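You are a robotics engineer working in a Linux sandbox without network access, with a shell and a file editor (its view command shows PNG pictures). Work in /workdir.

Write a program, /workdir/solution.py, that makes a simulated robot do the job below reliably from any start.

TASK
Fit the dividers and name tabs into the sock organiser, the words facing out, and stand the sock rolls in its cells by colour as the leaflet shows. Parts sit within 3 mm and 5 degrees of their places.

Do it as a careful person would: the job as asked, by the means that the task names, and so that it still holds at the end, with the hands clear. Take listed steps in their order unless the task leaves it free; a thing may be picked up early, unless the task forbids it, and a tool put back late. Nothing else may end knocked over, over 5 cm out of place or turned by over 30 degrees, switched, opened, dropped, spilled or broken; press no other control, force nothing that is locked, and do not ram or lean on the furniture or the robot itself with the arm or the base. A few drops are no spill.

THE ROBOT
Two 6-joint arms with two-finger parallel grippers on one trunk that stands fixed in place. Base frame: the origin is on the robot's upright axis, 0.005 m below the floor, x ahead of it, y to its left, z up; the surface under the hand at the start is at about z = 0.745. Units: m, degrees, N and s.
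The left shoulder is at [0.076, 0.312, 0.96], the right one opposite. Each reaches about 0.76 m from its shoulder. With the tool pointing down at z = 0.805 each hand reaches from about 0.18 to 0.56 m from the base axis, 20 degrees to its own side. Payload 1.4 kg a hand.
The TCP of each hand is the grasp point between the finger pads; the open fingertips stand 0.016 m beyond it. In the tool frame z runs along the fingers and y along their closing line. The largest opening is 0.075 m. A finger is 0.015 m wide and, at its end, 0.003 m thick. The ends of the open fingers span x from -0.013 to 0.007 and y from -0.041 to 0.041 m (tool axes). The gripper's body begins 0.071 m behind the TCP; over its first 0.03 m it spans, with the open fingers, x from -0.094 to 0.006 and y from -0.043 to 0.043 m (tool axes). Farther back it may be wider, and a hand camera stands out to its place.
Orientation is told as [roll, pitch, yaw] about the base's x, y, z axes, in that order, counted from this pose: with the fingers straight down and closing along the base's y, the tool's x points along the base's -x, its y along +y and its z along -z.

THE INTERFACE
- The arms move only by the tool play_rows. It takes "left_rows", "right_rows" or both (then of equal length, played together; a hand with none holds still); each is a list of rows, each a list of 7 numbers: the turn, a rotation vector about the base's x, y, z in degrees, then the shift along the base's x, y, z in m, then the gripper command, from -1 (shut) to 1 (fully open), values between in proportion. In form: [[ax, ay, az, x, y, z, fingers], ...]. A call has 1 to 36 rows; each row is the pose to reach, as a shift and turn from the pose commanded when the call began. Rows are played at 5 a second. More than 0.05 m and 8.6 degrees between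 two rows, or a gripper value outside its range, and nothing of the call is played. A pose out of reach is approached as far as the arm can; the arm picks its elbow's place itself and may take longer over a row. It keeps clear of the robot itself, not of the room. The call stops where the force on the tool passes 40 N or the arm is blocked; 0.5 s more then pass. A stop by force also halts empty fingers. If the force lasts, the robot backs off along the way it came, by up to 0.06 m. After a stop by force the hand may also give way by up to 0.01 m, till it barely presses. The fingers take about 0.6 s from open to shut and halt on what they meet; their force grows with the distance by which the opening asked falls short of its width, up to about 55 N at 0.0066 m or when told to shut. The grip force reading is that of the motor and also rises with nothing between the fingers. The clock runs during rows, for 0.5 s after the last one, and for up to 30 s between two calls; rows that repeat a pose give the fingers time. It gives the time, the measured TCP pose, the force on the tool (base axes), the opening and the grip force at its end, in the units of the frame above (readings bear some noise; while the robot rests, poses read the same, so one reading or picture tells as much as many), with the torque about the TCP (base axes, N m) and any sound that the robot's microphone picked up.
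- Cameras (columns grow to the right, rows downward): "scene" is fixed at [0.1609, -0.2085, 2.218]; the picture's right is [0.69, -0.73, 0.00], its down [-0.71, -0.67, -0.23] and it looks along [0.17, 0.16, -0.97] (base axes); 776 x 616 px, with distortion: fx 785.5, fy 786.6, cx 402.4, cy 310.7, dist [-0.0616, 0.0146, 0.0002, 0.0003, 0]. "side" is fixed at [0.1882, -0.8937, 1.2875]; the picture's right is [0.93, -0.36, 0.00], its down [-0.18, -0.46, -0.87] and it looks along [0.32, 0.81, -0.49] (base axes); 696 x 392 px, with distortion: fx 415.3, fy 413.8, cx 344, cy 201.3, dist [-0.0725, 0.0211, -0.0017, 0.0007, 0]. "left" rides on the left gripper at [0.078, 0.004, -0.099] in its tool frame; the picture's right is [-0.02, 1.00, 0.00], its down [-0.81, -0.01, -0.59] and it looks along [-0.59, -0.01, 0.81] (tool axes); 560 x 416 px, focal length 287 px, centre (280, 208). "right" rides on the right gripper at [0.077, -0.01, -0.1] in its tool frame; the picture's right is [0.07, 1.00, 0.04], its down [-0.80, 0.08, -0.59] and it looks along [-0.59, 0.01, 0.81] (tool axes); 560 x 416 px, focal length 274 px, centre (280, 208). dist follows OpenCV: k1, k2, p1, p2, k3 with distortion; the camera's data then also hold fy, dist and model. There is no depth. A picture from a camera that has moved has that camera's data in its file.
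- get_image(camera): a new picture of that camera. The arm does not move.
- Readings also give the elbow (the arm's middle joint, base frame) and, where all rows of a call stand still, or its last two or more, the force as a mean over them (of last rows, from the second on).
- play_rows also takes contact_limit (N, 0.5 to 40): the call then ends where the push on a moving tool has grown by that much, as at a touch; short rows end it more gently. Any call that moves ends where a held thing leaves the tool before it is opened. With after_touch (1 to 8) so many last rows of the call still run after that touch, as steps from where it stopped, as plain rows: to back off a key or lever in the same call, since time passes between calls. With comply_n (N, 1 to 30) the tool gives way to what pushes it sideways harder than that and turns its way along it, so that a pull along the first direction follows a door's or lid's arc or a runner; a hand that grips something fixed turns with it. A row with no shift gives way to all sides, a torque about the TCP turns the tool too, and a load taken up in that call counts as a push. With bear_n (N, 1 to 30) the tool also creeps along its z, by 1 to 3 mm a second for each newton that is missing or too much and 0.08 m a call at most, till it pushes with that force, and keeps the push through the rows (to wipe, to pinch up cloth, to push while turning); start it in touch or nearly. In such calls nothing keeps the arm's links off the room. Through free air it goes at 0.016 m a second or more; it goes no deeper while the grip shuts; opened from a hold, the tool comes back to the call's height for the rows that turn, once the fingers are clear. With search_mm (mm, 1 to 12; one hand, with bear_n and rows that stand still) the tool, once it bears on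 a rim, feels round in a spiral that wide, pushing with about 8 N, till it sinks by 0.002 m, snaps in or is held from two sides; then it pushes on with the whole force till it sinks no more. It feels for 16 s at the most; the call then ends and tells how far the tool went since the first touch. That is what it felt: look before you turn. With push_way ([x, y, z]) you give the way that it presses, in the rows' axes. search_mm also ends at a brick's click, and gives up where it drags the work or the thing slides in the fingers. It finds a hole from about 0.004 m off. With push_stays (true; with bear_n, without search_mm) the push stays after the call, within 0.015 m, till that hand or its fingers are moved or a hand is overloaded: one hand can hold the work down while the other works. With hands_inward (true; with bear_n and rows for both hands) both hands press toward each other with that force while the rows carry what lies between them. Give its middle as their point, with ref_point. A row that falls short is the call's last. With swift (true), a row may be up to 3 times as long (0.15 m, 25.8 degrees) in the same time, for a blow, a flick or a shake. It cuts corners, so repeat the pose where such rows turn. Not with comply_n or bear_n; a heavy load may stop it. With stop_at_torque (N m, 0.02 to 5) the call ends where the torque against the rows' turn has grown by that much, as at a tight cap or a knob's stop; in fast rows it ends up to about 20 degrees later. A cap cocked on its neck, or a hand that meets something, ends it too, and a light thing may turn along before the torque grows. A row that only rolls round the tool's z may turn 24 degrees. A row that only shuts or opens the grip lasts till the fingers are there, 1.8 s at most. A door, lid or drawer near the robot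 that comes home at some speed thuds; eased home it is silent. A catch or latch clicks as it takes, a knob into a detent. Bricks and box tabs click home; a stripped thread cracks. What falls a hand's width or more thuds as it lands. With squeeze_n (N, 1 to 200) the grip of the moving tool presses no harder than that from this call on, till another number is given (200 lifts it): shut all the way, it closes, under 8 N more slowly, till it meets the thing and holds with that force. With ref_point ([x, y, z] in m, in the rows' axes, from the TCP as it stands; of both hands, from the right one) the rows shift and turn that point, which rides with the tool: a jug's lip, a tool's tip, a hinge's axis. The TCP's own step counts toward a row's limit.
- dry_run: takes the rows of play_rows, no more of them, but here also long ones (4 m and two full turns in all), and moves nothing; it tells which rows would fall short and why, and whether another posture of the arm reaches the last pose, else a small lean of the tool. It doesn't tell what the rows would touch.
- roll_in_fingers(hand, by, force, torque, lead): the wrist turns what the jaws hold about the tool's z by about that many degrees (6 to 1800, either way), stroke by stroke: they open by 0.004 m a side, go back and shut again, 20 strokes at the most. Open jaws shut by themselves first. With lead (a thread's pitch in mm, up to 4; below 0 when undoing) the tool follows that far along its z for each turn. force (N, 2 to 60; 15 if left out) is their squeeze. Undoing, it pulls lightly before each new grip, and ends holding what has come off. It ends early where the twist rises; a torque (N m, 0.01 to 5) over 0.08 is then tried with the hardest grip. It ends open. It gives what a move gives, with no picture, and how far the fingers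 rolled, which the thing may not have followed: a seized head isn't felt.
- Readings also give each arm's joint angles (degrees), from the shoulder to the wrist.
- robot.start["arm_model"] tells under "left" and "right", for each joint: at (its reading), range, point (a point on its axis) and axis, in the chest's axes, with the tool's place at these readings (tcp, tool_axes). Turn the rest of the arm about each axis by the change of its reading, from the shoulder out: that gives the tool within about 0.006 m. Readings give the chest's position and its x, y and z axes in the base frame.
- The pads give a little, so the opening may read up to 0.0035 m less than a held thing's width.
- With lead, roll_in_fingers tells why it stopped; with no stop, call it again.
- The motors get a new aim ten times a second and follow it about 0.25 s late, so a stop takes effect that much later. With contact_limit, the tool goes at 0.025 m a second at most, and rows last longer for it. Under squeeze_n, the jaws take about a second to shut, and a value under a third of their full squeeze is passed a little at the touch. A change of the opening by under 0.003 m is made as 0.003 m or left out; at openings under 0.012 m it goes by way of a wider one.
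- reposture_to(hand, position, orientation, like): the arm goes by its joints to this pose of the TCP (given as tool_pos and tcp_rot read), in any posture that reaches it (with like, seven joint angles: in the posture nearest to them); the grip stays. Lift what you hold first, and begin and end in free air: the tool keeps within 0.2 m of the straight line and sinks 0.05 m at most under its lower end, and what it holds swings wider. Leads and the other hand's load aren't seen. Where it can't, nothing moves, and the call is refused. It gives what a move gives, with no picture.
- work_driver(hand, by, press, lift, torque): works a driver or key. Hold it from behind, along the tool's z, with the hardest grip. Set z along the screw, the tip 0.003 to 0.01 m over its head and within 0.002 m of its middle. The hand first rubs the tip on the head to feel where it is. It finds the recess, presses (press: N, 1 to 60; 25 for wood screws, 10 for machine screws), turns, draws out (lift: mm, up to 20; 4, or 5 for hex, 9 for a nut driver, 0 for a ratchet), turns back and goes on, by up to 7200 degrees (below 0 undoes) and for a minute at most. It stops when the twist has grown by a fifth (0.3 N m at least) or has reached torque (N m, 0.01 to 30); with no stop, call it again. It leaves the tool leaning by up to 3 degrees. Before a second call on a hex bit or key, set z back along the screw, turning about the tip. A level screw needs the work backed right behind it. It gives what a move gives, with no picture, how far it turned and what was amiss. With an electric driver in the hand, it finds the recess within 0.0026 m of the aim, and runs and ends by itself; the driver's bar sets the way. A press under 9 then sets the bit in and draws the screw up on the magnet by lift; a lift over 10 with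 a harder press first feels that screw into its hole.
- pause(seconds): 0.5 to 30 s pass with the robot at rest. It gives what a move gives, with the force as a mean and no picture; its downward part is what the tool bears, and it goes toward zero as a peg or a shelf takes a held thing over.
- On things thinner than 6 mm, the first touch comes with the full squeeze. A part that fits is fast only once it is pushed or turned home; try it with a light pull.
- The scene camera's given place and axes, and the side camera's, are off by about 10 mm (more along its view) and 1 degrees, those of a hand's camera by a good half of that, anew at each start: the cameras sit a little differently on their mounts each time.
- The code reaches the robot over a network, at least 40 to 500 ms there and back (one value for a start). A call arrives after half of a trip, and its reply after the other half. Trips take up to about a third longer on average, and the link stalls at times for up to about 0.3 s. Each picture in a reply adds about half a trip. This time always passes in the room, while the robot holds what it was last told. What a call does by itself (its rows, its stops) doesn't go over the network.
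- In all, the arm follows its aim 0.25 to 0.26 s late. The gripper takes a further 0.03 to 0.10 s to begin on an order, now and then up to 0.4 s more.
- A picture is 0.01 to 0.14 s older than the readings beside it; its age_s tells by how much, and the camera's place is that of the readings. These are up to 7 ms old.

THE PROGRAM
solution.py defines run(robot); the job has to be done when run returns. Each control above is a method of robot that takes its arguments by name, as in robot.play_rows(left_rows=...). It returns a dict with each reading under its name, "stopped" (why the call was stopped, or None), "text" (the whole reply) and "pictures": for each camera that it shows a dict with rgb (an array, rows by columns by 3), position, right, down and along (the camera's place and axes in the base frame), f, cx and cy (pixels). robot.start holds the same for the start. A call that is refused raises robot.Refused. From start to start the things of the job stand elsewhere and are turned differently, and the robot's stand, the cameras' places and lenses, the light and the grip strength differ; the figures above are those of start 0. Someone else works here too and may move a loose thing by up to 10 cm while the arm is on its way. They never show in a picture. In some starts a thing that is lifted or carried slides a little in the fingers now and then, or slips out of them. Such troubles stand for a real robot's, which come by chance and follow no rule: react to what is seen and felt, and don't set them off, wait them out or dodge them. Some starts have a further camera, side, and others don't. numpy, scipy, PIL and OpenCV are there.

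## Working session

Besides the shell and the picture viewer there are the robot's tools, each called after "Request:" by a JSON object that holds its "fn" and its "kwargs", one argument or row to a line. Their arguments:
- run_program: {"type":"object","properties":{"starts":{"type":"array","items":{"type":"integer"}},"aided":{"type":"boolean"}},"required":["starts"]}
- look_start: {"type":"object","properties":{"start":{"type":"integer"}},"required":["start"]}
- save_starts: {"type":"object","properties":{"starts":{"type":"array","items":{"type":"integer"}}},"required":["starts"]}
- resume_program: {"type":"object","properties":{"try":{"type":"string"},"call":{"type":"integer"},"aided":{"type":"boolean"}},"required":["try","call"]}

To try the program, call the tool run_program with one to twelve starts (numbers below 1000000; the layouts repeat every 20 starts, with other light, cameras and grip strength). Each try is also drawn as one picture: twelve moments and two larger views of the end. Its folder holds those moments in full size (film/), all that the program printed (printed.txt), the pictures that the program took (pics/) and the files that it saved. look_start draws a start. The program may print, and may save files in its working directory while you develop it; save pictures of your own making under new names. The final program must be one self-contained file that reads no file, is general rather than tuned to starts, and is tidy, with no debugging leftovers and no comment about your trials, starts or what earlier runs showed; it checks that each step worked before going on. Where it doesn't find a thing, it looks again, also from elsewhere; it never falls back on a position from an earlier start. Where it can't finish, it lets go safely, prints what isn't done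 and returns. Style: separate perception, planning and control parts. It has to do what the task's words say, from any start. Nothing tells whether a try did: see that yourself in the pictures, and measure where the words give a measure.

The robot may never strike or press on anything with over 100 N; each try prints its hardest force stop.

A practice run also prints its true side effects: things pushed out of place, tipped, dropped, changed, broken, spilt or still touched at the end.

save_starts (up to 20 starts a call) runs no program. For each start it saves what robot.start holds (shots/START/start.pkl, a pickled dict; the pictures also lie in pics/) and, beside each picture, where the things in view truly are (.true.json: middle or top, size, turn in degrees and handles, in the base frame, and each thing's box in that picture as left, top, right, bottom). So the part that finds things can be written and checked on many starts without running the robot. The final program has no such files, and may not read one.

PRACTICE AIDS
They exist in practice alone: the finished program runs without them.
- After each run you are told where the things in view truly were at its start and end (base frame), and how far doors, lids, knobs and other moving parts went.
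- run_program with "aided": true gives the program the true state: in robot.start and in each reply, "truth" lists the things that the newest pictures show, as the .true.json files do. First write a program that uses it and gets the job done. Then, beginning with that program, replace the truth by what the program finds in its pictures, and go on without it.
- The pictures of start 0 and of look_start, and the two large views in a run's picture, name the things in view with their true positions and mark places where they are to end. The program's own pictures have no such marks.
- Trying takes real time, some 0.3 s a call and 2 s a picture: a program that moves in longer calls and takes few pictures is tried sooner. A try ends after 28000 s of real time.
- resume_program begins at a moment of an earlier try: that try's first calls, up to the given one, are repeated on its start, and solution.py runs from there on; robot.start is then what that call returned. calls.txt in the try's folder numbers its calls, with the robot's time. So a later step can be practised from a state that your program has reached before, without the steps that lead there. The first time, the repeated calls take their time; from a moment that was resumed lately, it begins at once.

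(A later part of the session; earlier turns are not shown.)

Request:
{"fn": "run_program", "kwargs": {
  "starts": [120,142,148,149,150,158]
}}

```text
start 120: the program ran to its end; ended at 1403 s after 922 calls; force stops 0; side effects: none; picture: runs/020_start120/film.png
truly, at the start (base frame, m): sock organiser middle [0.494, -0.01, 0.777], turned -96.0 degrees; short divider middle [0.477, -0.191, 0.773], turned 172.0 degrees; short divider middle [0.472, -0.216, 0.773], turned 174.0 degrees; short divider middle [0.468, -0.258, 0.773], turned 174.0 degrees; long divider middle [0.457, -0.316, 0.773], turned 174.0 degrees; long divider middle [0.458, -0.341, 0.773], turned 174.0 degrees; yellow name tab middle [0.476, -0.379, 0.76], turned 125.0 degrees; orange name tab middle [0.513, -0.466, 0.752], turned 131.0 degrees; green name tab middle [0.318, -0.434, 0.76], turned -137.0 degrees; yellow sock roll middle [0.496, 0.238, 0.782], turned -129.0 degrees; yellow sock roll middle [0.65, 0.223, 0.782], turned -21.0 degrees; blue sock roll middle [0.753, 0.133, 0.776], turned -50.0 degrees; blue sock roll middle [0.552, 0.347, 0.782], turned 170.0 degrees; white sock roll middle [0.556, 0.137, 0.782], turned 81.0 degrees; white sock roll middle [0.728, 0.255, 0.776], turned 84.0 degrees; red sock roll middle [0.575, 0.244, 0.782], turned 92.0 degrees
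truly, at the end (base frame, m): sock organiser middle [0.494, -0.01, 0.777], turned -96.0 degrees; short divider middle [0.428, -0.003, 0.781], turned -96.0 degrees; short divider middle [0.494, -0.011, 0.781], turned -96.0 degrees; short divider middle [0.561, -0.018, 0.781], turned -96.0 degrees; long divider middle [0.499, 0.023, 0.781], turned 174.0 degrees; long divider middle [0.491, -0.044, 0.781], turned 174.0 degrees; yellow name tab middle [0.367, 0.072, 0.795], turned -96.0 degrees; orange name tab middle [0.359, 0.004, 0.795], turned -96.0 degrees; green name tab middle [0.353, -0.064, 0.795], turned -97.0 degrees; yellow sock roll middle [0.47, 0.061, 0.79], turned -159.0 degrees; yellow sock roll middle [0.402, 0.067, 0.79], turned 19.0 degrees; blue sock roll middle [0.536, 0.054, 0.79], turned -121.0 degrees; blue sock roll middle [0.602, 0.045, 0.79], turned 149.0 degrees; white sock roll middle [0.461, -0.006, 0.79], turned -159.0 degrees; white sock roll middle [0.395, 0.0, 0.79], turned 102.0 degrees; red sock roll middle [0.526, -0.014, 0.79], turned 52.0 degrees

start 142: the program ran to its end; ended at 1829 s after 1041 calls; force stops 0; side effects: none; picture: runs/020_start142/film.png
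truly, at the start (base frame, m): sock organiser middle [0.437, 0.066, 0.767], turned -94.0 degrees; short divider middle [0.426, -0.078, 0.763], turned -177.0 degrees; short divider middle [0.423, -0.141, 0.763], turned 176.0 degrees; short divider middle [0.41, -0.182, 0.763], turned 177.0 degrees; long divider middle [0.417, -0.224, 0.763], turned 176.0 degrees; long divider middle [0.412, -0.247, 0.763], turned 177.0 degrees; yellow name tab middle [0.37, -0.334, 0.751], turned 64.0 degrees; orange name tab middle [0.462, -0.378, 0.749], turned 42.0 degrees; green name tab middle [0.274, -0.315, 0.749], turned 122.0 degrees; yellow sock roll middle [0.381, 0.252, 0.772], turned 85.0 degrees; yellow sock roll middle [0.485, 0.221, 0.772], turned -140.0 degrees; blue sock roll middle [0.345, 0.328, 0.772], turned -91.0 degrees; blue sock roll middle [0.321, 0.23, 0.772], turned -135.0 degrees; white sock roll middle [0.498, 0.297, 0.772], turned 145.0 degrees; white sock roll middle [0.66, 0.368, 0.766], turned 11.0 degrees; red sock roll middle [0.433, 0.406, 0.772], turned 4.0 degrees
truly, at the end (base frame, m): sock organiser middle [0.437, 0.066, 0.767], turned -94.0 degrees; short divider middle [0.371, 0.071, 0.771], turned -94.0 degrees; short divider middle [0.437, 0.066, 0.771], turned -94.0 degrees; short divider middle [0.504, 0.061, 0.771], turned -94.0 degrees; long divider middle [0.439, 0.1, 0.771], turned 176.0 degrees; long divider middle [0.436, 0.033, 0.771], turned 176.0 degrees; yellow name tab middle [0.307, 0.144, 0.785], turned -95.0 degrees; orange name tab middle [0.302, 0.076, 0.785], turned -95.0 degrees; green name tab middle [0.297, 0.009, 0.785], turned -95.0 degrees; yellow sock roll middle [0.409, 0.134, 0.78], turned -146.0 degrees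; yellow sock roll middle [0.343, 0.14, 0.78], turned -171.0 degrees; blue sock roll middle [0.541, 0.127, 0.78], turned -102.0 degrees; blue sock roll middle [0.476, 0.13, 0.78], turned -135.0 degrees; white sock roll middle [0.403, 0.069, 0.78], turned 55.0 degrees; white sock roll middle [0.336, 0.073, 0.78], turned 86.0 degrees; red sock roll middle [0.471, 0.064, 0.78], turned -135.0 degrees

start 148: the program ran to its end; ended at 1537 s after 975 calls; force stops 0; side effects: none; picture: runs/020_start148/film.png
truly, at the start (base frame, m): sock organiser middle [0.448, 0.055, 0.773], turned -96.0 degrees; short divider middle [0.432, -0.109, 0.769], turned 174.0 degrees; short divider middle [0.428, -0.151, 0.769], turned 174.0 degrees; short divider middle [0.424, -0.193, 0.769], turned 174.0 degrees; long divider middle [0.419, -0.235, 0.769], turned 174.0 degrees; long divider middle [0.415, -0.277, 0.769], turned 174.0 degrees; yellow name tab middle [0.371, -0.316, 0.754], turned 84.0 degrees; orange name tab middle [0.517, -0.396, 0.755], turned -93.0 degrees; green name tab middle [0.262, -0.323, 0.756], turned 89.0 degrees; yellow sock roll middle [0.446, 0.447, 0.778], turned -92.0 degrees; yellow sock roll middle [0.377, 0.438, 0.778], turned 175.0 degrees; blue sock roll middle [0.685, 0.197, 0.772], turned 43.0 degrees; blue sock roll middle [0.534, 0.314, 0.778], turned -123.0 degrees; white sock roll middle [0.417, 0.319, 0.778], turned -67.0 degrees; white sock roll middle [0.345, 0.315, 0.778], turned -39.0 degrees; red sock roll middle [0.526, 0.214, 0.778], turned -172.0 degrees
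truly, at the end (base frame, m): sock organiser middle [0.448, 0.055, 0.773], turned -96.0 degrees; short divider middle [0.382, 0.061, 0.777], turned -96.0 degrees; short divider middle [0.448, 0.055, 0.777], turned -96.0 degrees; short divider middle [0.515, 0.048, 0.777], turned -96.0 degrees; long divider middle [0.446, 0.021, 0.777], turned 174.0 degrees; long divider middle [0.452, 0.088, 0.777], turned 174.0 degrees; yellow name tab middle [0.32, 0.135, 0.791], turned -96.0 degrees; orange name tab middle [0.314, 0.068, 0.791], turned -96.0 degrees; green name tab middle [0.307, 0.002, 0.791], turned -96.0 degrees; yellow sock roll middle [0.355, 0.13, 0.786], turned 138.0 degrees; yellow sock roll middle [0.421, 0.124, 0.786], turned -175.0 degrees; blue sock roll middle [0.487, 0.117, 0.786], turned 103.0 degrees; blue sock roll middle [0.554, 0.11, 0.786], turned -175.0 degrees; white sock roll middle [0.348, 0.065, 0.786], turned 162.0 degrees; white sock roll middle [0.415, 0.059, 0.786], turned -39.0 degrees; red sock roll middle [0.482, 0.053, 0.786], turned -44.0 degrees

start 149: the program ran to its end; ended at 3719 s after 1632 calls; force stops 0; side effects: none; picture: runs/020_start149/film.png
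truly, at the start (base frame, m): sock organiser middle [0.454, 0.033, 0.765], turned -83.0 degrees; short divider middle [0.488, -0.113, 0.761], turned -174.0 degrees; short divider middle [0.479, -0.172, 0.761], turned -173.0 degrees; short divider middle [0.484, -0.214, 0.761], turned -173.0 degrees; long divider middle [0.493, -0.273, 0.761], turned -176.0 degrees; long divider middle [0.494, -0.297, 0.761], turned -173.0 degrees; yellow name tab middle [0.517, -0.393, 0.752], turned 69.0 degrees; orange name tab middle [0.585, -0.344, 0.757], turned -83.0 degrees; green name tab middle [0.455, -0.371, 0.747], turned -143.0 degrees; yellow sock roll middle [0.357, 0.395, 0.77], turned -136.0 degrees; yellow sock roll middle [0.555, 0.3, 0.77], turned 84.0 degrees; blue sock roll middle [0.307, 0.214, 0.77], turned -54.0 degrees; blue sock roll middle [0.401, 0.206, 0.77], turned -63.0 degrees; white sock roll middle [0.36, 0.278, 0.77], turned 47.0 degrees; white sock roll middle [0.633, 0.32, 0.764], turned 25.0 degrees; red sock roll middle [0.452, 0.274, 0.77], turned 178.0 degrees
truly, at the end (base frame, m): sock organiser middle [0.454, 0.033, 0.765], turned -83.0 degrees; short divider middle [0.387, 0.025, 0.769], turned -83.0 degrees; short divider middle [0.454, 0.033, 0.769], turned -83.0 degrees; short divider middle [0.52, 0.041, 0.769], turned -83.0 degrees; long divider middle [0.45, 0.067, 0.769], turned -173.0 degrees; long divider middle [0.458, 0.0, 0.769], turned -173.0 degrees; yellow name tab middle [0.311, 0.084, 0.783], turned -84.0 degrees; orange name tab middle [0.32, 0.018, 0.783], turned -83.0 degrees; green name tab middle [0.327, -0.051, 0.783], turned -83.0 degrees; yellow sock roll middle [0.412, 0.096, 0.778], turned 135.0 degrees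; yellow sock roll middle [0.345, 0.087, 0.778], turned -16.0 degrees; blue sock roll middle [0.546, 0.114, 0.778], turned -95.0 degrees; blue sock roll middle [0.48, 0.105, 0.778], turned -84.0 degrees; white sock roll middle [0.42, 0.029, 0.778], turned 46.0 degrees; white sock roll middle [0.352, 0.023, 0.778], turned 45.0 degrees; red sock roll middle [0.553, 0.045, 0.778], turned 138.0 degrees

start 150: the program ran to its end; ended at 3957 s after 2335 calls; force stops 0; side effects: none; picture: runs/020_start150/film.png
truly, at the start (base frame, m): sock organiser middle [0.406, 0.105, 0.777], turned -84.0 degrees; short divider middle [0.426, -0.044, 0.773], turned -174.0 degrees; short divider middle [0.428, -0.101, 0.773], turned -174.0 degrees; short divider middle [0.433, -0.143, 0.773], turned -174.0 degrees; long divider middle [0.437, -0.185, 0.773], turned -174.0 degrees; long divider middle [0.442, -0.226, 0.773], turned -174.0 degrees; yellow name tab middle [0.405, -0.342, 0.759], turned 84.0 degrees; orange name tab middle [0.528, -0.374, 0.759], turned 157.0 degrees; green name tab middle [0.316, -0.304, 0.758], turned 102.0 degrees; yellow sock roll middle [0.341, 0.292, 0.782], turned -39.0 degrees; yellow sock roll middle [0.312, 0.456, 0.782], turned 102.0 degrees; blue sock roll middle [0.427, 0.375, 0.782], turned -123.0 degrees; blue sock roll middle [0.273, 0.387, 0.782], turned 107.0 degrees; white sock roll middle [0.356, 0.361, 0.782], turned 78.0 degrees; white sock roll middle [0.556, 0.587, 0.776], turned 66.0 degrees; red sock roll middle [0.427, 0.443, 0.782], turned 117.0 degrees
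truly, at the end (base frame, m): sock organiser middle [0.406, 0.105, 0.777], turned -84.0 degrees; short divider middle [0.339, 0.097, 0.781], turned 96.0 degrees; short divider middle [0.406, 0.104, 0.781], turned -84.0 degrees; short divider middle [0.472, 0.111, 0.781], turned -84.0 degrees; long divider middle [0.41, 0.072, 0.781], turned -174.0 degrees; long divider middle [0.402, 0.138, 0.781], turned -174.0 degrees; yellow name tab middle [0.264, 0.157, 0.795], turned -84.0 degrees; orange name tab middle [0.528, -0.374, 0.759], turned 157.0 degrees; green name tab middle [0.278, 0.025, 0.795], turned -84.0 degrees; yellow sock roll middle [0.298, 0.16, 0.79], turned -110.0 degrees; yellow sock roll middle [0.365, 0.168, 0.79], turned 151.0 degrees; blue sock roll middle [0.432, 0.176, 0.79], turned -63.0 degrees; blue sock roll middle [0.5, 0.181, 0.79], turned 117.0 degrees; white sock roll middle [0.373, 0.102, 0.79], turned 27.0 degrees; white sock roll middle [0.307, 0.096, 0.79], turned -64.0 degrees; red sock roll middle [0.507, 0.117, 0.79], turned -122.0 degrees

start 158: the program ran to its end; ended at 1965 s after 1038 calls; force stops 0; side effects: none; picture: runs/020_start158/film.png
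truly, at the start (base frame, m): sock organiser middle [0.499, 0.021, 0.772], turned -88.0 degrees; short divider middle [0.505, -0.144, 0.768], turned 3.0 degrees; short divider middle [0.507, -0.186, 0.768], turned -178.0 degrees; short divider middle [0.508, -0.228, 0.768], turned -178.0 degrees; long divider middle [0.509, -0.27, 0.768], turned -178.0 degrees; long divider middle [0.511, -0.312, 0.768], turned -178.0 degrees; yellow name tab middle [0.541, -0.4, 0.759], turned -157.0 degrees; orange name tab middle [0.584, -0.385, 0.762], turned -56.0 degrees; green name tab middle [0.384, -0.37, 0.754], turned -23.0 degrees; yellow sock roll middle [0.528, 0.218, 0.777], turned 109.0 degrees; yellow sock roll middle [0.366, 0.391, 0.777], turned -98.0 degrees; blue sock roll middle [0.358, 0.255, 0.777], turned 172.0 degrees; blue sock roll middle [0.511, 0.289, 0.777], turned 69.0 degrees; white sock roll middle [0.386, 0.193, 0.777], turned -143.0 degrees; white sock roll middle [0.469, 0.171, 0.777], turned 94.0 degrees; red sock roll middle [0.454, 0.367, 0.777], turned 110.0 degrees
truly, at the end (base frame, m): sock organiser middle [0.499, 0.021, 0.772], turned -88.0 degrees; short divider middle [0.431, 0.018, 0.776], turned 92.0 degrees; short divider middle [0.498, 0.021, 0.776], turned -88.0 degrees; short divider middle [0.565, 0.023, 0.776], turned -88.0 degrees; long divider middle [0.497, 0.054, 0.776], turned -178.0 degrees; long divider middle [0.5, -0.013, 0.776], turned -178.0 degrees; yellow name tab middle [0.36, 0.083, 0.79], turned -88.0 degrees; orange name tab middle [0.363, 0.016, 0.79], turned -88.0 degrees; green name tab middle [0.366, -0.049, 0.79], turned -88.0 degrees; yellow sock roll middle [0.397, 0.084, 0.785], turned 19.0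 degrees; yellow sock roll middle [0.463, 0.085, 0.785], turned 32.0 degrees; blue sock roll middle [0.595, 0.092, 0.785], turned -168.0 degrees; blue sock roll middle [0.53, 0.089, 0.785], turned -171.0 degrees; white sock roll middle [0.465, 0.022, 0.785], turned 7.0 degrees; white sock roll middle [0.398, 0.017, 0.785], turned -136.0 degrees; red sock roll middle [0.598, 0.024, 0.785], turned 31.0 degrees
```

```bash
cd /workdir && python3 brief.py 020_start120 020_start142 020_start148 020_start158 | cut -c1-330
```

```text
##### 020_start120
  look 1 left  #1 !! gone short divider [ 5. -307. 29.]
  sho0.4
  short divider in t371 #80 R c0.8 [-0.0 -207 22]>[0.0 0.0 30] o19 t30/29 d0; slid[-3.2 -4.0 0.8]; !! held up [ 2.3 10.7] 36.08; !! held up [1. 6.8] 39.04; !! held up [2.2 4.9] 46.65; !! held up [ 1. 11.9] 37.57; !! held up [ 0.6 12.1] 37.80; !! held up [ 2.1 13.6] 39.46; [-0.4 0.5 0.1 -0.2 -0.0 -0.0]
  sho0.3 lon1.7 lon0.4
  green name tab t530 #120 R c11.1 [-131 -440 10]>[-110 -325 7.0] o56 t15/15 d0; [-0.1 -0.1 0.5 0.2 0.5 -0.0]
  green name tab t570 #127 R c7.0 [-110 -325 7.0]>[-85 -390 17] o56 t34/55 d6; [-1.2 0.1 0.2 0.1 -0.1 0.1]
  green name tab t624 #134 R c1.2 [-85 -389 18]>[-136 -67 44] o35 t0/0 d0; [1.6 0.5 0.2 -0.0 0.0 -0.5]
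  yellow name tab t667 #142 R c5.9 [21 -369 9.0]>[-85 -390 17] o56 t29/0 d3; [-0.9 0.4 0.1 0.1 -0.0 0.5]
  yellow name tab t707 #149 R c1.2 [-85 -391 17]>[-136 67 44] o35 t19/20 d0; [-2.0 0.3 0.2 -0.1 -0.2 -0.3]
  orange name tab t740 #156 R c7.2 [68 -451 1.0]>[0.0 -390 17] o50 t35/55 d6; [-0.5 -0.3 0.3 0.1 -0.0 0.5]
  orange name tab t785 #163 R c1.2 [-0.0 -390 18]>[-136 0.0 44] o35 t0/0 d0; [0.1 -0.1 0.1 0.0 0.0 -0.2]
  blu0.9
  blue sock roll t858 #178 L c4.3 [242 169 27]>[34 67 39] o70 t61/59 d0; Setback: the blue sock roll has shifted.
  blue sock roll t869 #179 L c5.7 [235 169 26]>[34 67 39] o70 t63/65 d0; slid[-0.4 -4.4 1.5]; [0.0 0.2 0.0 0.2 -0.0 0.1]
  yel1.6
  yellow sock roll t940 #195 L c2.1 [130 250 33]>[-100 67 39] o70 t36/34 d0; !! gone white sock roll [208. 288. 27.]; Setback: something near the yellow sock roll is no longer where it was.
  yel1.2 red1.5 red0.3 whi0.2 whi0.8 tea1.2 tea1.0 pin0.5 pin0.1
  inspect []
  ['Done: the di', 'cpu 310.7678']
##### 020_start142
  sho0.4
  short divider in t321 #62 R c0.7 [-0.0 -207 22]>[0.0 0.0 30] o25 t30/29 d0; !! held up [ 3. 12.5] 38.05; !! held up [0.4 9.5] 40.92; [-0.6 -0.2 0.1 0.2 0.0 -0.1]
  sho0.2 lon0.6 lon0.4
  green name tab t499 #94 R c11.5 [-136 -392 8.0]>[-110 -325 7.0] o50 t15/15 d0; [0.2 0.0 0.0 0.0 0.2 0.0]
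  green name tab t542 #101 R c7.2 [-110 -325 7.0]>[0.0 -390 17] o56 t34/55 d9; [0.4 0.5 0.6 -0.0 0.0 0.4]
  green name tab t603 #108 R c1.3 [1.0 -390 18]>[-136 -67 44] o29 t20/20 d0; [-0.2 -0.1 0.2 -0.0 0.1 -0.8]
  yellow name tab t646 #115 R c11.2 [-39 -404 10]>[-110 -325 7.0] o56 t7/0 d0; [0.6 -0.1 0.8 -0.1 -0.7 0.0]
  yellow name tab t696 #122 R c7.1 [-109 -324 7.0]>[0.0 -390 17] o56 t35/55 d9; [-0.5 -0.1 0.5 -0.0 -0.0 0.1]
  yellow name tab t752 #129 R c1.2 [-0.0 -390 18]>[-136 67 44] o35 t19/20 d0; [-1.7 -0.0 0.2 -0.2 0.1 -0.9]
  orange name tab t807 #136 R c8.1 [56 -442 8.0]>[-85 -390 17] o56 t42/34 d6; [0.4 -0.5 0.2 0.1 0.0 0.1]
  orange name tab t858 #143 R c1.2 [-84 -390 18]>[-136 0.0 44] o35 t10/9 d0; [-0.3 0.5 0.2 -0.1 0.0 -0.9]
  blue sock roll t910 #150 L c1.8 [-111 255 31]>[100 67 39] o70 t0/0 d0; slid[-2.7 -1.4 -0.8]; [5.0 1.3 -0.1 -0.1 0.0 0.1]
  blue sock roll t964 #161 L c2.0 [106 68 39]>[100 67 39] o70 t0/0 d0; Setback: the blue sock roll has shifted.
  blu0.8 yel3.0 yel0.9 yel0.7 red2.4 red0.9 red0.7 whi0.8
  white sock roll t1344 #218 L c2.4 [204 321 21]>[-100 0.0 39] o70 t39/40 d0; Setback: the white sock roll has shifted.
  whi2.4 whi0.4 tea0.8 tea1.3 pin1.1 pin1.3
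  inspect [('teal', 0.64, 0.88)]
  tea0.4
  inspect []
  ['Done: the di', 'cpu 267.3457']
##### 020_start148
  sho0.5 sho0.4 sho0.8 lon0.2 lon0.9
  green name tab t480 #91 R c11.2 [-148 -394 9.0]>[-110 -325 7.0] o56 t17/0 d0; [-0.3 0.1 1.2 -0.1 0.4 0.0]
  green name tab t521 #98 R c7.1 [-110 -324 7.0]>[0.0 -390 17] o56 t35/55 d6; [-0.5 -0.1 0.4 0.1 0.0 0.4]
  green name tab t579 #106 R c1.3 [-0.0 -390 18]>[-136 -67 44] o29 t0/0 d0; [-0.7 0.0 0.1 0.0 0.0 -0.5]
  yellow name tab t621 #113 R c11.4 [-40 -377 8.0]>[-110 -325 7.0] o45 t0/0 d0; [-0.2 -0.1 1.4 -0.2 -0.3 0.0]
  yellow name tab t667 #120 R c7.1 [-110 -324 7.0]>[0.0 -390 17] o56 t35/55 d6; slid[-1.9 -0.7 8.6]; [-0.3 -0.1 0.5 0.0 0.1 0.6]
  yellow name tab t729 #128 R c1.2 [-0.0 -390 18]>[-136 67 44] o35 t20/20 d0; [-0.1 -0.5 0.2 0.1 0.0 -1.2]
  orange name tab t775 #135 R c11.7 [113 -442 9.0]>[-110 -325 7.0] o56 t28/15 d0; [-0.2 -0.2 -1.0 0.0 -0.7 -0.0]
  orange name tab t817 #142 R c7.1 [-110 -326 8.0]>[0.0 -390 17] o56 t34/55 d6; [-0.8 -0.3 0.3 0.0 -0.0 0.2]
  orange name tab t866 #150 R c1.2 [-0.0 -389 18]>[-136 0.0 44] o35 t9/9 d0; [0.1 0.3 0.1 0.1 -0.0 -0.6]
  blu1.5 blu1.3 yel0.5 yel0.6 red0.6 red3.0 red1.6 whi0.3 whi1.0 tea0.5 tea1.1 pin2.4 pin1.5 pin1.5
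  inspect []
  ['Done: the di', 'cpu 268.8210']
##### 020_start158
  look 1 left  #1 !! organiser moved [ 0.05 1.72 0. 0. 0. -0.37]
  short divider in t282 #52 R c2.0 [-0.0 -249 22]>[67 1.0 30] o25 t40/39 d0; !! gone short divider [ -0. -165. 26.]; Setback: something near the short divider is no longer where it was.
  short divider in t336 #57 R c2.5 [-0.0 -249 22]>[67 1.0 30] o25 t50/50 d0; Setback: the short divider is no longer where it was.
  sho1.3 sho0.3
  short divider in t503 #79 R c0.6 [-0.0 -165 23]>[-67 2.0 30] o25 t19/20 d0; !! organiser moved [-0.1 -0.61 0. 0. 0. 0.2 ]; [-0.6 -0.3 0.1 -0.2 0.0 -0.2]
  lon0.7 lon0.6
  orange name tab t646 #101 R c6.0 [70 -408 16]>[0.0 -390 17] o56 t13/15 d3; slid[2.5 -1.5 -6.3]; [0.6 -0.1 0.1 0.1 -0.0 0.1]
  orange name tab t697 #108 R c1.2 [-0.0 -391 17]>[-136 1.0 44] o35 t0/0 d0; [0.2 -0.3 0.1 0.0 0.1 -0.4]
  green name tab t746 #115 R c8.1 [-130 -386 7.0]>[-85 -390 17] o42 t29/59 d9; [1.0 0.3 0.7 0.1 -0.0 0.2]
  green name tab t804 #122 R c1.2 [-85 -391 18]>[-136 -66 44] o35 t0/0 d0; [-1.9 0.6 0.2 -0.1 -0.0 -0.3]
  yellow name tab t864 #131 R c10.9 [26 -422 13]>[-110 -325 7.0] o56 t16/15 d0; slid[0.7 -0.2 5.9]; [-0.8 -0.1 -1.9 0.3 0.3 -0.0]
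  yellow name tab t928 #138 R c6.9 [-111 -327 7.0]>[-85 -390 17] o56 t34/55 d6; [0.9 0.2 0.6 0.1 -0.1 0.2]
  yellow name tab t989 #145 R c1.3 [-85 -391 18]>[-135 68 44] o35 t9/9 d0; !! held up [0.2 4.2] 4.16; slid[3.9 -6.9 1.4]; [1.1 -0.1 0.1 0.0 0.1 0.9]; Setback: the yellow name tab can't be set down as it now sits in the fingers.
  yellow name tab t1114 #164 R c1.9 [-85 -389 17]>[-135 68 44] o35 t40/40 d0; slid[2.0 -1.8 -5.8]; !! organiser moved [-0.2 -0.27 0. 0. 0. 0.31]; slid[-2.1 4.0 7.1]; [-0.6 -0.4 0.1 0.0 -0.0 -1.0]
  blu0.9 blu0.1 yel1.7 yel1.3 red0.5 red1.6 whi1.6 whi0.5 tea1.3 tea2.5
  teal sock roll t1703 #244 R c2.4 [31 -66 39]>[33 -66 39] o64 t45/45 d0; !! gone white sock roll [-34. 2. 39.]; Setback: something near the teal sock roll is no longer where it was.
  tea2.0 pin1.1 pin1.7
  inspect [('green', 0.58, 0.75), ('teal', 0.61, 0.74), ('white', 0.55, 0.73)]
  ['Done: the di', 'cpu 285.8087']
```

```bash
cd /workdir && python3 brief.py 020_start149 020_start150 | cut -c1-260; tail -c 100000 runs/020_start150/printed.txt | grep -v '^\s*$' | tail -4
```

```text
##### 020_start149
  sho1.0 sho0.6 sho0.6 lon0.6 lon0.2
  orange name tab t473 #98 R c6.4 [85 -390 18]>[-85 -390 17] o35 t29/29 d3; Setback: the orange name tab has shifted.
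  orange name tab t490 #100 R c2.5 [86 -383 18]>[-136 0.0 44] o35 t2/0 d0; Setback: the orange name tab has shifted.
  orange name tab t497 #101 R c3.4 [85 -390 17]>[-136 0.0 44] o35 t9/9 d0; slid[4.5 -5.0 3.8]; [3.8 -0.2 -0.0 0.1 0.0 -1.3]
  orange name tab t538 #110 L c1.2 [-136 -4.0 44]>[-136 0.0 44] o35 t9/9 d0; [-0.9 0.6 0.1 -0.0 0.1 1.1]
  green name tab t581 #117 R c11.2 [-48 -402 8.0]>[-110 -325 7.0] o50 t14/15 d0; Setback: the green name tab has shifted.
  green name tab t609 #118 R c12.5 [-39 -373 6.0]>[-110 -325 7.0] o45 t44/44 d0; [-0.4 0.2 2.0 -0.3 -0.2 -0.1]
  green name tab t647 #125 R c7.7 [-109 -323 7.0]>[-85 -390 17] o50 t30/59 d9; [-0.1 -0.6 0.4 -0.0 0.0 0.1]
  green name tab t689 #133 R c1.2 [-86 -390 18]>[-136 -67 44] o35 t9/9 d0; [0.9 -0.2 -0.0 0.1 0.0 -1.0]
  yellow name tab t736 #141 R c11.1 [11 -431 12]>[-110 -325 7.0] o56 t0/0 d0; slid[-0.1 3.5 -8.2]; [0.4 -0.0 -1.9 -0.2 0.1 -0.0]
  yellow name tab t782 #148 R c6.9 [-110 -327 7.0]>[-85 -390 17] o56 t35/55 d6; slid[-1.4 -0.7 7.8]; [0.3 0.3 0.3 -0.1 0.0 0.3]
  yellow name tab t844 #157 R c1.3 [-85 -390 18]>[-136 67 44] o35 t10/9 d0; [-0.1 -0.0 0.1 0.1 0.0 -1.5]
  blu3.0 blu3.2 blu3.9
  blue sock roll t1036 #193 L c2.1 [104 69 39]>[100 67 39] o70 t0/0 d0; [9.4 0.9 -0.1 -0.0 0.1 0.1]
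  blue sock roll t1088 #203 L c2.4 [110 68 39]>[100 67 39] o70 t0/0 d0; !! gone short divider [ 0. 0. 30.]; !! gone long divider [ 0. 34. 30.]; !! gone red sock roll [111. 169. 31.]; Setback: something near the blue sock roll is no longer where it was.; !! gon
  blue sock roll t1369 #239 R c3.0 [112 68 39]>[100 67 39] o70 t64/65 d0; Setback: the blue sock roll has shifted.
  blu2.0 blu0.6 yel0.7 yel1.5 red0.3 red0.8 whi0.4 whi1.9 tea1.2 tea1.9 pin0.4
  pink sock roll t2050 #340 L c1.8 [42 161 30]>[-100 -67 39] o70 t2/0 d0; [-0.9 0.8 0.0 -0.0 -0.0 0.1]; !! None ["left hand out of reach, approached as far as the arm can: row 14 (row 14: the arm would meet the robot's body; short by ; Setback: the left hand w
  inspect []
  long divider in t2303 #377 R c7.6 [-37 -378 54]>[0.0 34 30] o25 t50/30 d28; Setback: the fingers didn't close on the long divider as they should.; !! gone long divider [ 2. 29. 51.]
  long divider in t2684 #421 R c5.5 [-168 221 24]>[0.0 34 30] o25 t27/20 d10; Setback: the fingers didn't close on the long divider as they should.; !! gone long divider [ -29. -107. 30.]
  long divider in t3085 #470 L c5.2 [-162 87 46]>[0.0 34 30] o19 t1/0 d10; Setback: the fingers didn't close on the long divider as they should.
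  long divider in t3188 #481 R c8.9 [-172 49 24]>[0.0 34 30] o25 t56/50 d28; Setback: the fingers didn't close on the long divider as they should.
  long divider in t3594 #533 L c10.7 [-1.0 35 31]>[0.0 34 30] o11 t19/20 d10; !! held up [1.8 8. ] 17.60; Setback: the fingers met something on their way down to the long divider.; Not done: the short divider in the middle grooves.
  inspect [('white', 0.67, 0.71)]
  ['cpu 1122.098']
##### 020_start150
  sho0.9 sho1.1 sho0.6 lon0.8 lon0.6
  green name tab t456 #94 R c11.1 [-133 -396 7.0]>[-110 -325 7.0] o56 t0/0 d0; [-0.6 0.2 0.9 -0.0 0.7 -0.0]
  green name tab t501 #102 R c7.0 [-111 -324 7.0]>[0.0 -390 17] o56 t35/55 d6; [-1.4 0.1 0.5 -0.1 -0.0 0.2]
  green name tab t560 #112 R c1.2 [0.0 -389 18]>[-136 -67 44] o35 t0/0 d0; [-1.5 0.0 0.2 -0.1 0.1 1.0]
  yellow name tab t612 #123 R c11.6 [-48 -444 8.0]>[-110 -325 7.0] o56 t22/0 d0; [-0.2 -0.1 1.7 -0.2 0.9 -0.0]
  yellow name tab t659 #133 R c7.1 [-110 -323 7.0]>[0.0 -390 17] o56 t35/55 d6; [-0.4 -0.1 0.6 0.1 -0.0 0.0]
  yellow name tab t718 #143 R c1.3 [-0.0 -390 18]>[-136 67 44] o35 t19/20 d0; [-0.2 0.2 0.3 -0.1 0.0 -0.2]
  orange name tab t756 #151 L cinf [71 -489 9.0]>[-136 0.0 44] o36 t1/179 d0
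  orange name tab t791 #0 L cinf [70 -489 9.0]>[-136 0.0 44] o36 t1/179 d0
  blu0.9 blu0.2 yel1.2 yel1.2 red1.1 red2.8 red1.8 whi0.7 whi1.9
  teal sock roll t1122 #217 L c1.9 [-97 145 31]>[100 -67 39] o70 t1/0 d0; slid[6.1 0.5 -1.9]; slid[-4.1 -3.2 -1.1]; slid[2.1 -0.0 2.2]; [5.6 -0.3 -0.1 -0.1 -0.0 -0.1]
  teal sock roll t1187 #234 L c2.1 [106 -67 39]>[100 -67 39] o70 t0/0 d0; [4.3 -4.6 -0.2 0.1 0.1 0.1]
  teal sock roll t1238 #245 L c2.1 [105 -72 39]>[100 -67 39] o70 t0/0 d0; slid[4.4 -2.3 1.2]; [5.8 -5.7 -0.2 -0.0 0.0 0.1]
  teal sock roll t1306 #256 L c2.1 [106 -73 39]>[100 -67 39] o70 t0/0 d0; !! gone short divider [-1. 1. 30.]; !! gone short divider [68. -1. 30.]; !! gone long divider [-1. 33. 30.]; Setback: something near the teal sock roll is no longer where it was.; !! gon
  teal sock roll t1692 #317 L c2.2 [-126 383 32]>[100 -67 39] o70 t29/29 d0; !! held up [ 2.2 10.5] 58.51; !! held up [ 2.5 10. ] 58.84; !! held up [2.9 9.6] 57.46; !! held up [2.7 9.7] 58.03; !! held up [3.8 9.7] 57.98; !! held up [ 3.3 10.2] 59.02; !! held u
  teal sock roll t1819 #348 L c2.3 [-106 355 31]>[100 -67 39] o70 t35/34 d0; !! held up [ 5.8 12.6] 60.14; !! held up [ 6.1 10.2] 57.43; !! held up [ 7.3 10. ] 54.14; !! held up [ 3.3 11.1] 59.97; !! held up [ 1.4 11.8] 58.93; !! held up [ 2.7 11.4] 57.05; !! 
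  teal sock roll t1939 #373 L c2.8 [-106 358 25]>[100 -67 39] o70 t30/59 d0; !! held up [ 4. 12.9] 60.25; !! held up [ 3. 13.9] 61.87; !! held up [ 4. 14.1] 61.46; !! held up [ 4.3 13.7] 62.48; !! held up [ 5.1 13.9] 62.62; !! held up [1.6 4. ] 64.24; !! held 
  teal sock roll t2054 #398 L c4.6 [-106 360 25]>[100 -67 39] o70 t45/45 d0; !! held up [2.1 9.9] 58.56; !! held up [ 2.8 10.8] 59.08; !! held up [ 3.1 11.6] 58.64; !! held up [ 1.5 12.1] 59.54; !! held up [ 1.6 10.9] 59.89; !! held up [ 2.7 12.1] 59.54; !! he
  teal sock roll t2180 #423 L c5.4 [-105 358 25]>[100 -67 39] o70 t25/65 d0; !! held up [ 5.3 12.3] 60.16; !! held up [ 6. 12.1] 59.92; !! held up [ 2.8 12.3] 61.24; !! held up [0.8 5.8] 62.96; !! held up [ 2.5 13.1] 60.46; !! held up [ 2.6 13.2] 61.10; !! hel
  tea3.3
  teal sock roll t2360 #459 R c2.6 [-106 -157 25]>[100 -67 39] o70 t49/39 d0; slid[6.1 0.2 0.5]; slid[-11 0.6 0.7]; !! held up [3. 9.8] 61.09; !! held up [ 4.1 10.7] 62.05; !! held up [5.1 9.2] 59.47; !! held up [4. 9.6] 61.39; !! held up [ 2. 10.1] 60.70; !! 
  teal sock roll t2471 #487 R c3.7 [-107 -156 25]>[100 -67 39] o70 t26/65 d0; !! held up [ 5.3 12.7] 61.84; !! held up [ 5.4 14.4] 61.56; !! held up [ 4.9 13.3] 61.47; !! held up [ 4.1 13.7] 59.17; !! held up [ 3.7 12.1] 56.37; !! held up [0.4 4.1] 53.50; !! h
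  tea2.0 pin1.3 pin2.3
  pink sock roll t2708 #541 L c1.8 [-102 -65 39]>[-100 -67 39] o70 t0/0 d0; [-2.0 -0.7 -0.1 0.0 -0.1 0.1]; !! gone short divider [ 0. 2. 43.]
  inspect [('yellow', 0.65, 0.74), ('white', 0.68, 0.71), ('blue', 0.59, 0.89)]
  orange name tab t2846 #565 L cinf [70 -489 9.0]>[-136 0.0 44] o36 t1/179 d0
  orange name tab t2884 #0 L cinf [71 -489 9.0]>[-136 0.0 44] o36 t1/179 d0
  blue sock roll t2884 #568 L c1.9 [31 66 39]>[34 67 39] o64 t0/0 d0; !! gone short divider [-12. -29. 84.]; Setback: something near the blue sock roll is no longer where it was.
  blue sock roll t2964 #580 L c2.5 [31 65 39]>[34 67 39] o64 t35/34 d0; !! gone short divider [-37. -12. 88.]; Setback: something near the blue sock roll is no longer where it was.
  blue sock roll t3313 #631 R c3.1 [32 65 39]>[34 67 39] o64 t35/34 d0; !! held up [2. 4.5] 22.20; Setback: the fingers met something on their way down to the blue sock roll.
  blu1.2
  teal sock roll t3660 #677 L c2.1 [106 -64 39]>[100 -67 39] o70 t0/0 d0; Setback: the teal sock roll has shifted.
  teal sock roll t3678 #678 R c3.1 [115 -67 39]>[100 -67 39] o70 t64/65 d0; Setback: the teal sock roll has shifted.
  teal sock roll t3694 #679 L c3.0 [105 -63 38]>[100 -67 39] o64 t29/30 d0; Setback: the teal sock roll has shifted.
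  teal sock roll t3711 #681 R c2.9 [112 -65 39]>[100 -67 39] o70 t39/39 d0; Setback: the teal sock roll has shifted.
  tea0.8
  inspect [('long', 0.77, 0.73), ('teal', 0.59, 0.72), ('yellow', 0.61, 0.94), ('pink', 0.63, 0.71)]
  orange name tab t3848 #704 L cinf [71 -489 9.0]>[-136 0.0 44] o36 t1/179 d0
  orange name tab t3892 #708 L cinf [70 -489 9.0]>[-136 0.0 44] o36 t1/179 d0; Not done: the short divider in the middle grooves.; Not done: the orange name tab before the middle column.; Not done: the yellow sock roll in row 4 of the left column.
  inspect [('yellow', 0.66, 1.08), ('pink', 0.59, 0.84)]
  ['cpu 1077.132']
Not done: the orange name tab before the middle column.
Not done: the yellow sock roll in row 4 of the left column.
peak MB 679
cpu 1077.132200155 
```

```bash
cd /workdir && awk '/^== blue sock/{c++} c>=4&&c<=5' runs/020_start149/printed.txt | grep -v "settle\|leave\|lead\|stage\|tints" | head -42 | sed 's/  */ /g' | cut -c1-140; cat show.py
```

```text
== blue sock roll in row 1 of the left column t 1036.1 1.31 cpu 221
plan blue sock roll 2.12 floor 3.49 left hand [104. 69. 39.] [100. 67. 39.] costs [0.34 0.32] open [70. 70.] tilt [0. 0.] drop 0
 look 193 left 0.64 650 [ 0.71 293.54 0.6 356.39] [ 0.76 2.42 1.93 -0. -0.12 0.21]
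 track 0 1.8 0.59 [ 0.48 84.43] [ 0.4 -0.13 -0.15 -0.06 -0.13 0.04]
 track 1 1.1 0.61 [ 0.51 88.93] [ 0.75 -0.5 -0.58 -0.76 -1.16 -1.03]
 shut 0.0497 16.4 [ 1. -2.2]
 look 194 left 0.65 728 [ 0.7 364.54 0.62 363.92] [-0.19 1.83 2. -0.01 -0.12 0.07]
 look 195 right 0.58 404 [ 0.65 94.17 0.56 309.83] [-0.47 -0.43 1. -0.11 0.01 -0.01]
 track 0 4.5 0.64 [ 0.62 118.3 0.44 21.34] [-1.49 -0.28 -0.98 -0.46 -0.14 -0.01]
 track 1 2.7 0.64 [ 0.63 120.01 0.45 22.25] [-1.59 -0.3 -0.88 -0.58 -0.1 -0.02]
 load True [ 3.89 1.11 0.77 0.43 0.13 -0.11] 0.0497
 look 197 left 0.64 704 [ 0.69 357.14 0.59 347.07] [ 0.41 3.06 3.4 -0.12 -0.24 0.16]
 look 198 right 0.58 398 [ 0.65 89.45 0.56 308.45] [-0.55 -0.39 0.96 -0.09 0.04 -0. ]
 track 0 4.7 0.63 [ 0.62 118.58 0.48 21.91] [ 1.79 0.6 0.51 -0.56 0.2 -0.04]
 track 1 2.9 0.64 [ 0.63 119.69 0.49 21.91] [ 1.91 0.54 0.4 -0.66 0.13 -0.1 ]
 load True [ 2.69 0.29 -0.81 0.48 -0.13 -0.23] 0.0497
 look 200 left 0.38 379 [ 0.5 225.62 0.28 153.04] [ 3.66 1.86 -1.32 -0.18 -0.16 0.3 ]
 look 201 right 0.57 389 [ 0.65 90.16 0.55 298.81] [-0.43 -0.33 0.86 -0.08 0.02 -0.02]
 track 0 1.2 0.55 [ 0.49 75.44 0.32 22.12] [ 9.36 0.93 -0.11 -0.02 0.1 0.09]
 track 1 0.9 0.58 [ 0.44 72. 0.5 35.65] [ 3.56 0.21 1.14 -0.95 10.76 6.59]
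 placed True [ 9.36 0.93 -0.11 -0.02 0.1 0.09]
== blue sock roll in row 1 of the left column t 1088.5 3.14 cpu 229
plan blue sock roll 2.37 floor 3.83 left hand [110. 68. 39.] [100. 67. 39.] costs [0.58 0.32] open [70. 70.] tilt [0. 0.] drop 0
 look 203 left 0.34 249 [ 0.32 99.67 0.36 149.03] [-1.15 -3.55 -0.94 0.11 0.07 0.35]
 track 0 0.4 0.46 [ 0.42 66.76] [ 2.54 -0.13 -0.15 -0.01 0.04 -0.07]
 track 1 -0.1 0.59 [ 0.46 75.84] [ 2.83 6.21 0.08 -0.81 0. 4.05]
!! gone short divider [ 0. 0. 30.]
!! gone long divider [ 0. 34. 30.]
!! gone red sock roll [111. 169. 31.]
Setback: something near the blue sock roll is no longer where it was.
 look 205 left 0.62 125 [ 0.65 117.24 0.3 7.62] [ 0.22 -0.52 1.11 0.05 -0.08 0.03]
 look 206 left 0.54 319 [ 0.55 189.66 0.52 129.7 ] [ 0.43 -1.03 -1.39 0.15 0.01 -0.14]
 pinned 3 0.57 37 [112.3 170.7 32.2] [ 1. -0. 0.]
 look 207 left 0.58 537 [ 0.63 192.37 0.56 344.96] [ 1.31 -0.45 -1.03 0.1 -0.03 0.11]
 look 208 left 0.57 503 [ 0.7 94.96 0.54 408.29] [ 1.42 -0.95 -1.01 0. 0.16 0.1 ]
 look 209 left 0.46 435 [ 0.56 164.98 0.41 269.78] [ 0.52 0.46 1.35 0.09 0.37 -0.1 ]
 look 210 left 0.47 493 [ 0.56 237.12 0.41 256.35] [0.35 0.35 0.39 0.05 0.1 0.08]
 look 211 left 0.49 519 [ 0.54 278.97 0.45 239.96] [0.1 0.13 0.37 0.07 0.04 0.06]
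 pinned 3 0.56 131 [-0.3 33.8 29.9] [0. 0. 0.]
 look 212 right 0.56 596 [ 0.59 316.15 0.52 279.87] [ 0.03 -0.25 0. -0. 0.02 -0. ]
 look 213 right 0.71 726 [ 0.72 518.21 0.69 207.73] [0.02 0.85 0.21 0.11 0.1 0.02]
 pinned 3 0.25 98 [ -51.7 -118.6 69.3] [29. 1. -0.]
from lib1 import *
import sys
L=runlog(sys.argv[1]);k=float(sys.argv[2]);ims=[]
for n in sys.argv[3:]:
    e=L[int(n.rstrip('rb'))];v=mkview(e);P=parts(e) if 'parts' in e else [];B=[BASE[0],Thing('o',ORGANISER,e['org'])]
    im=draw(v,[] if n.endswith('r') else B if n.endswith('b') else P,B+P,k);cv2.putText(im,n+' '+e.get('side',''),(3,14),0,.5,(255,255,0));ims.append(im)
save('a.png',grid(ims,min(len(ims),max(1,int(3.1/k)))))
```

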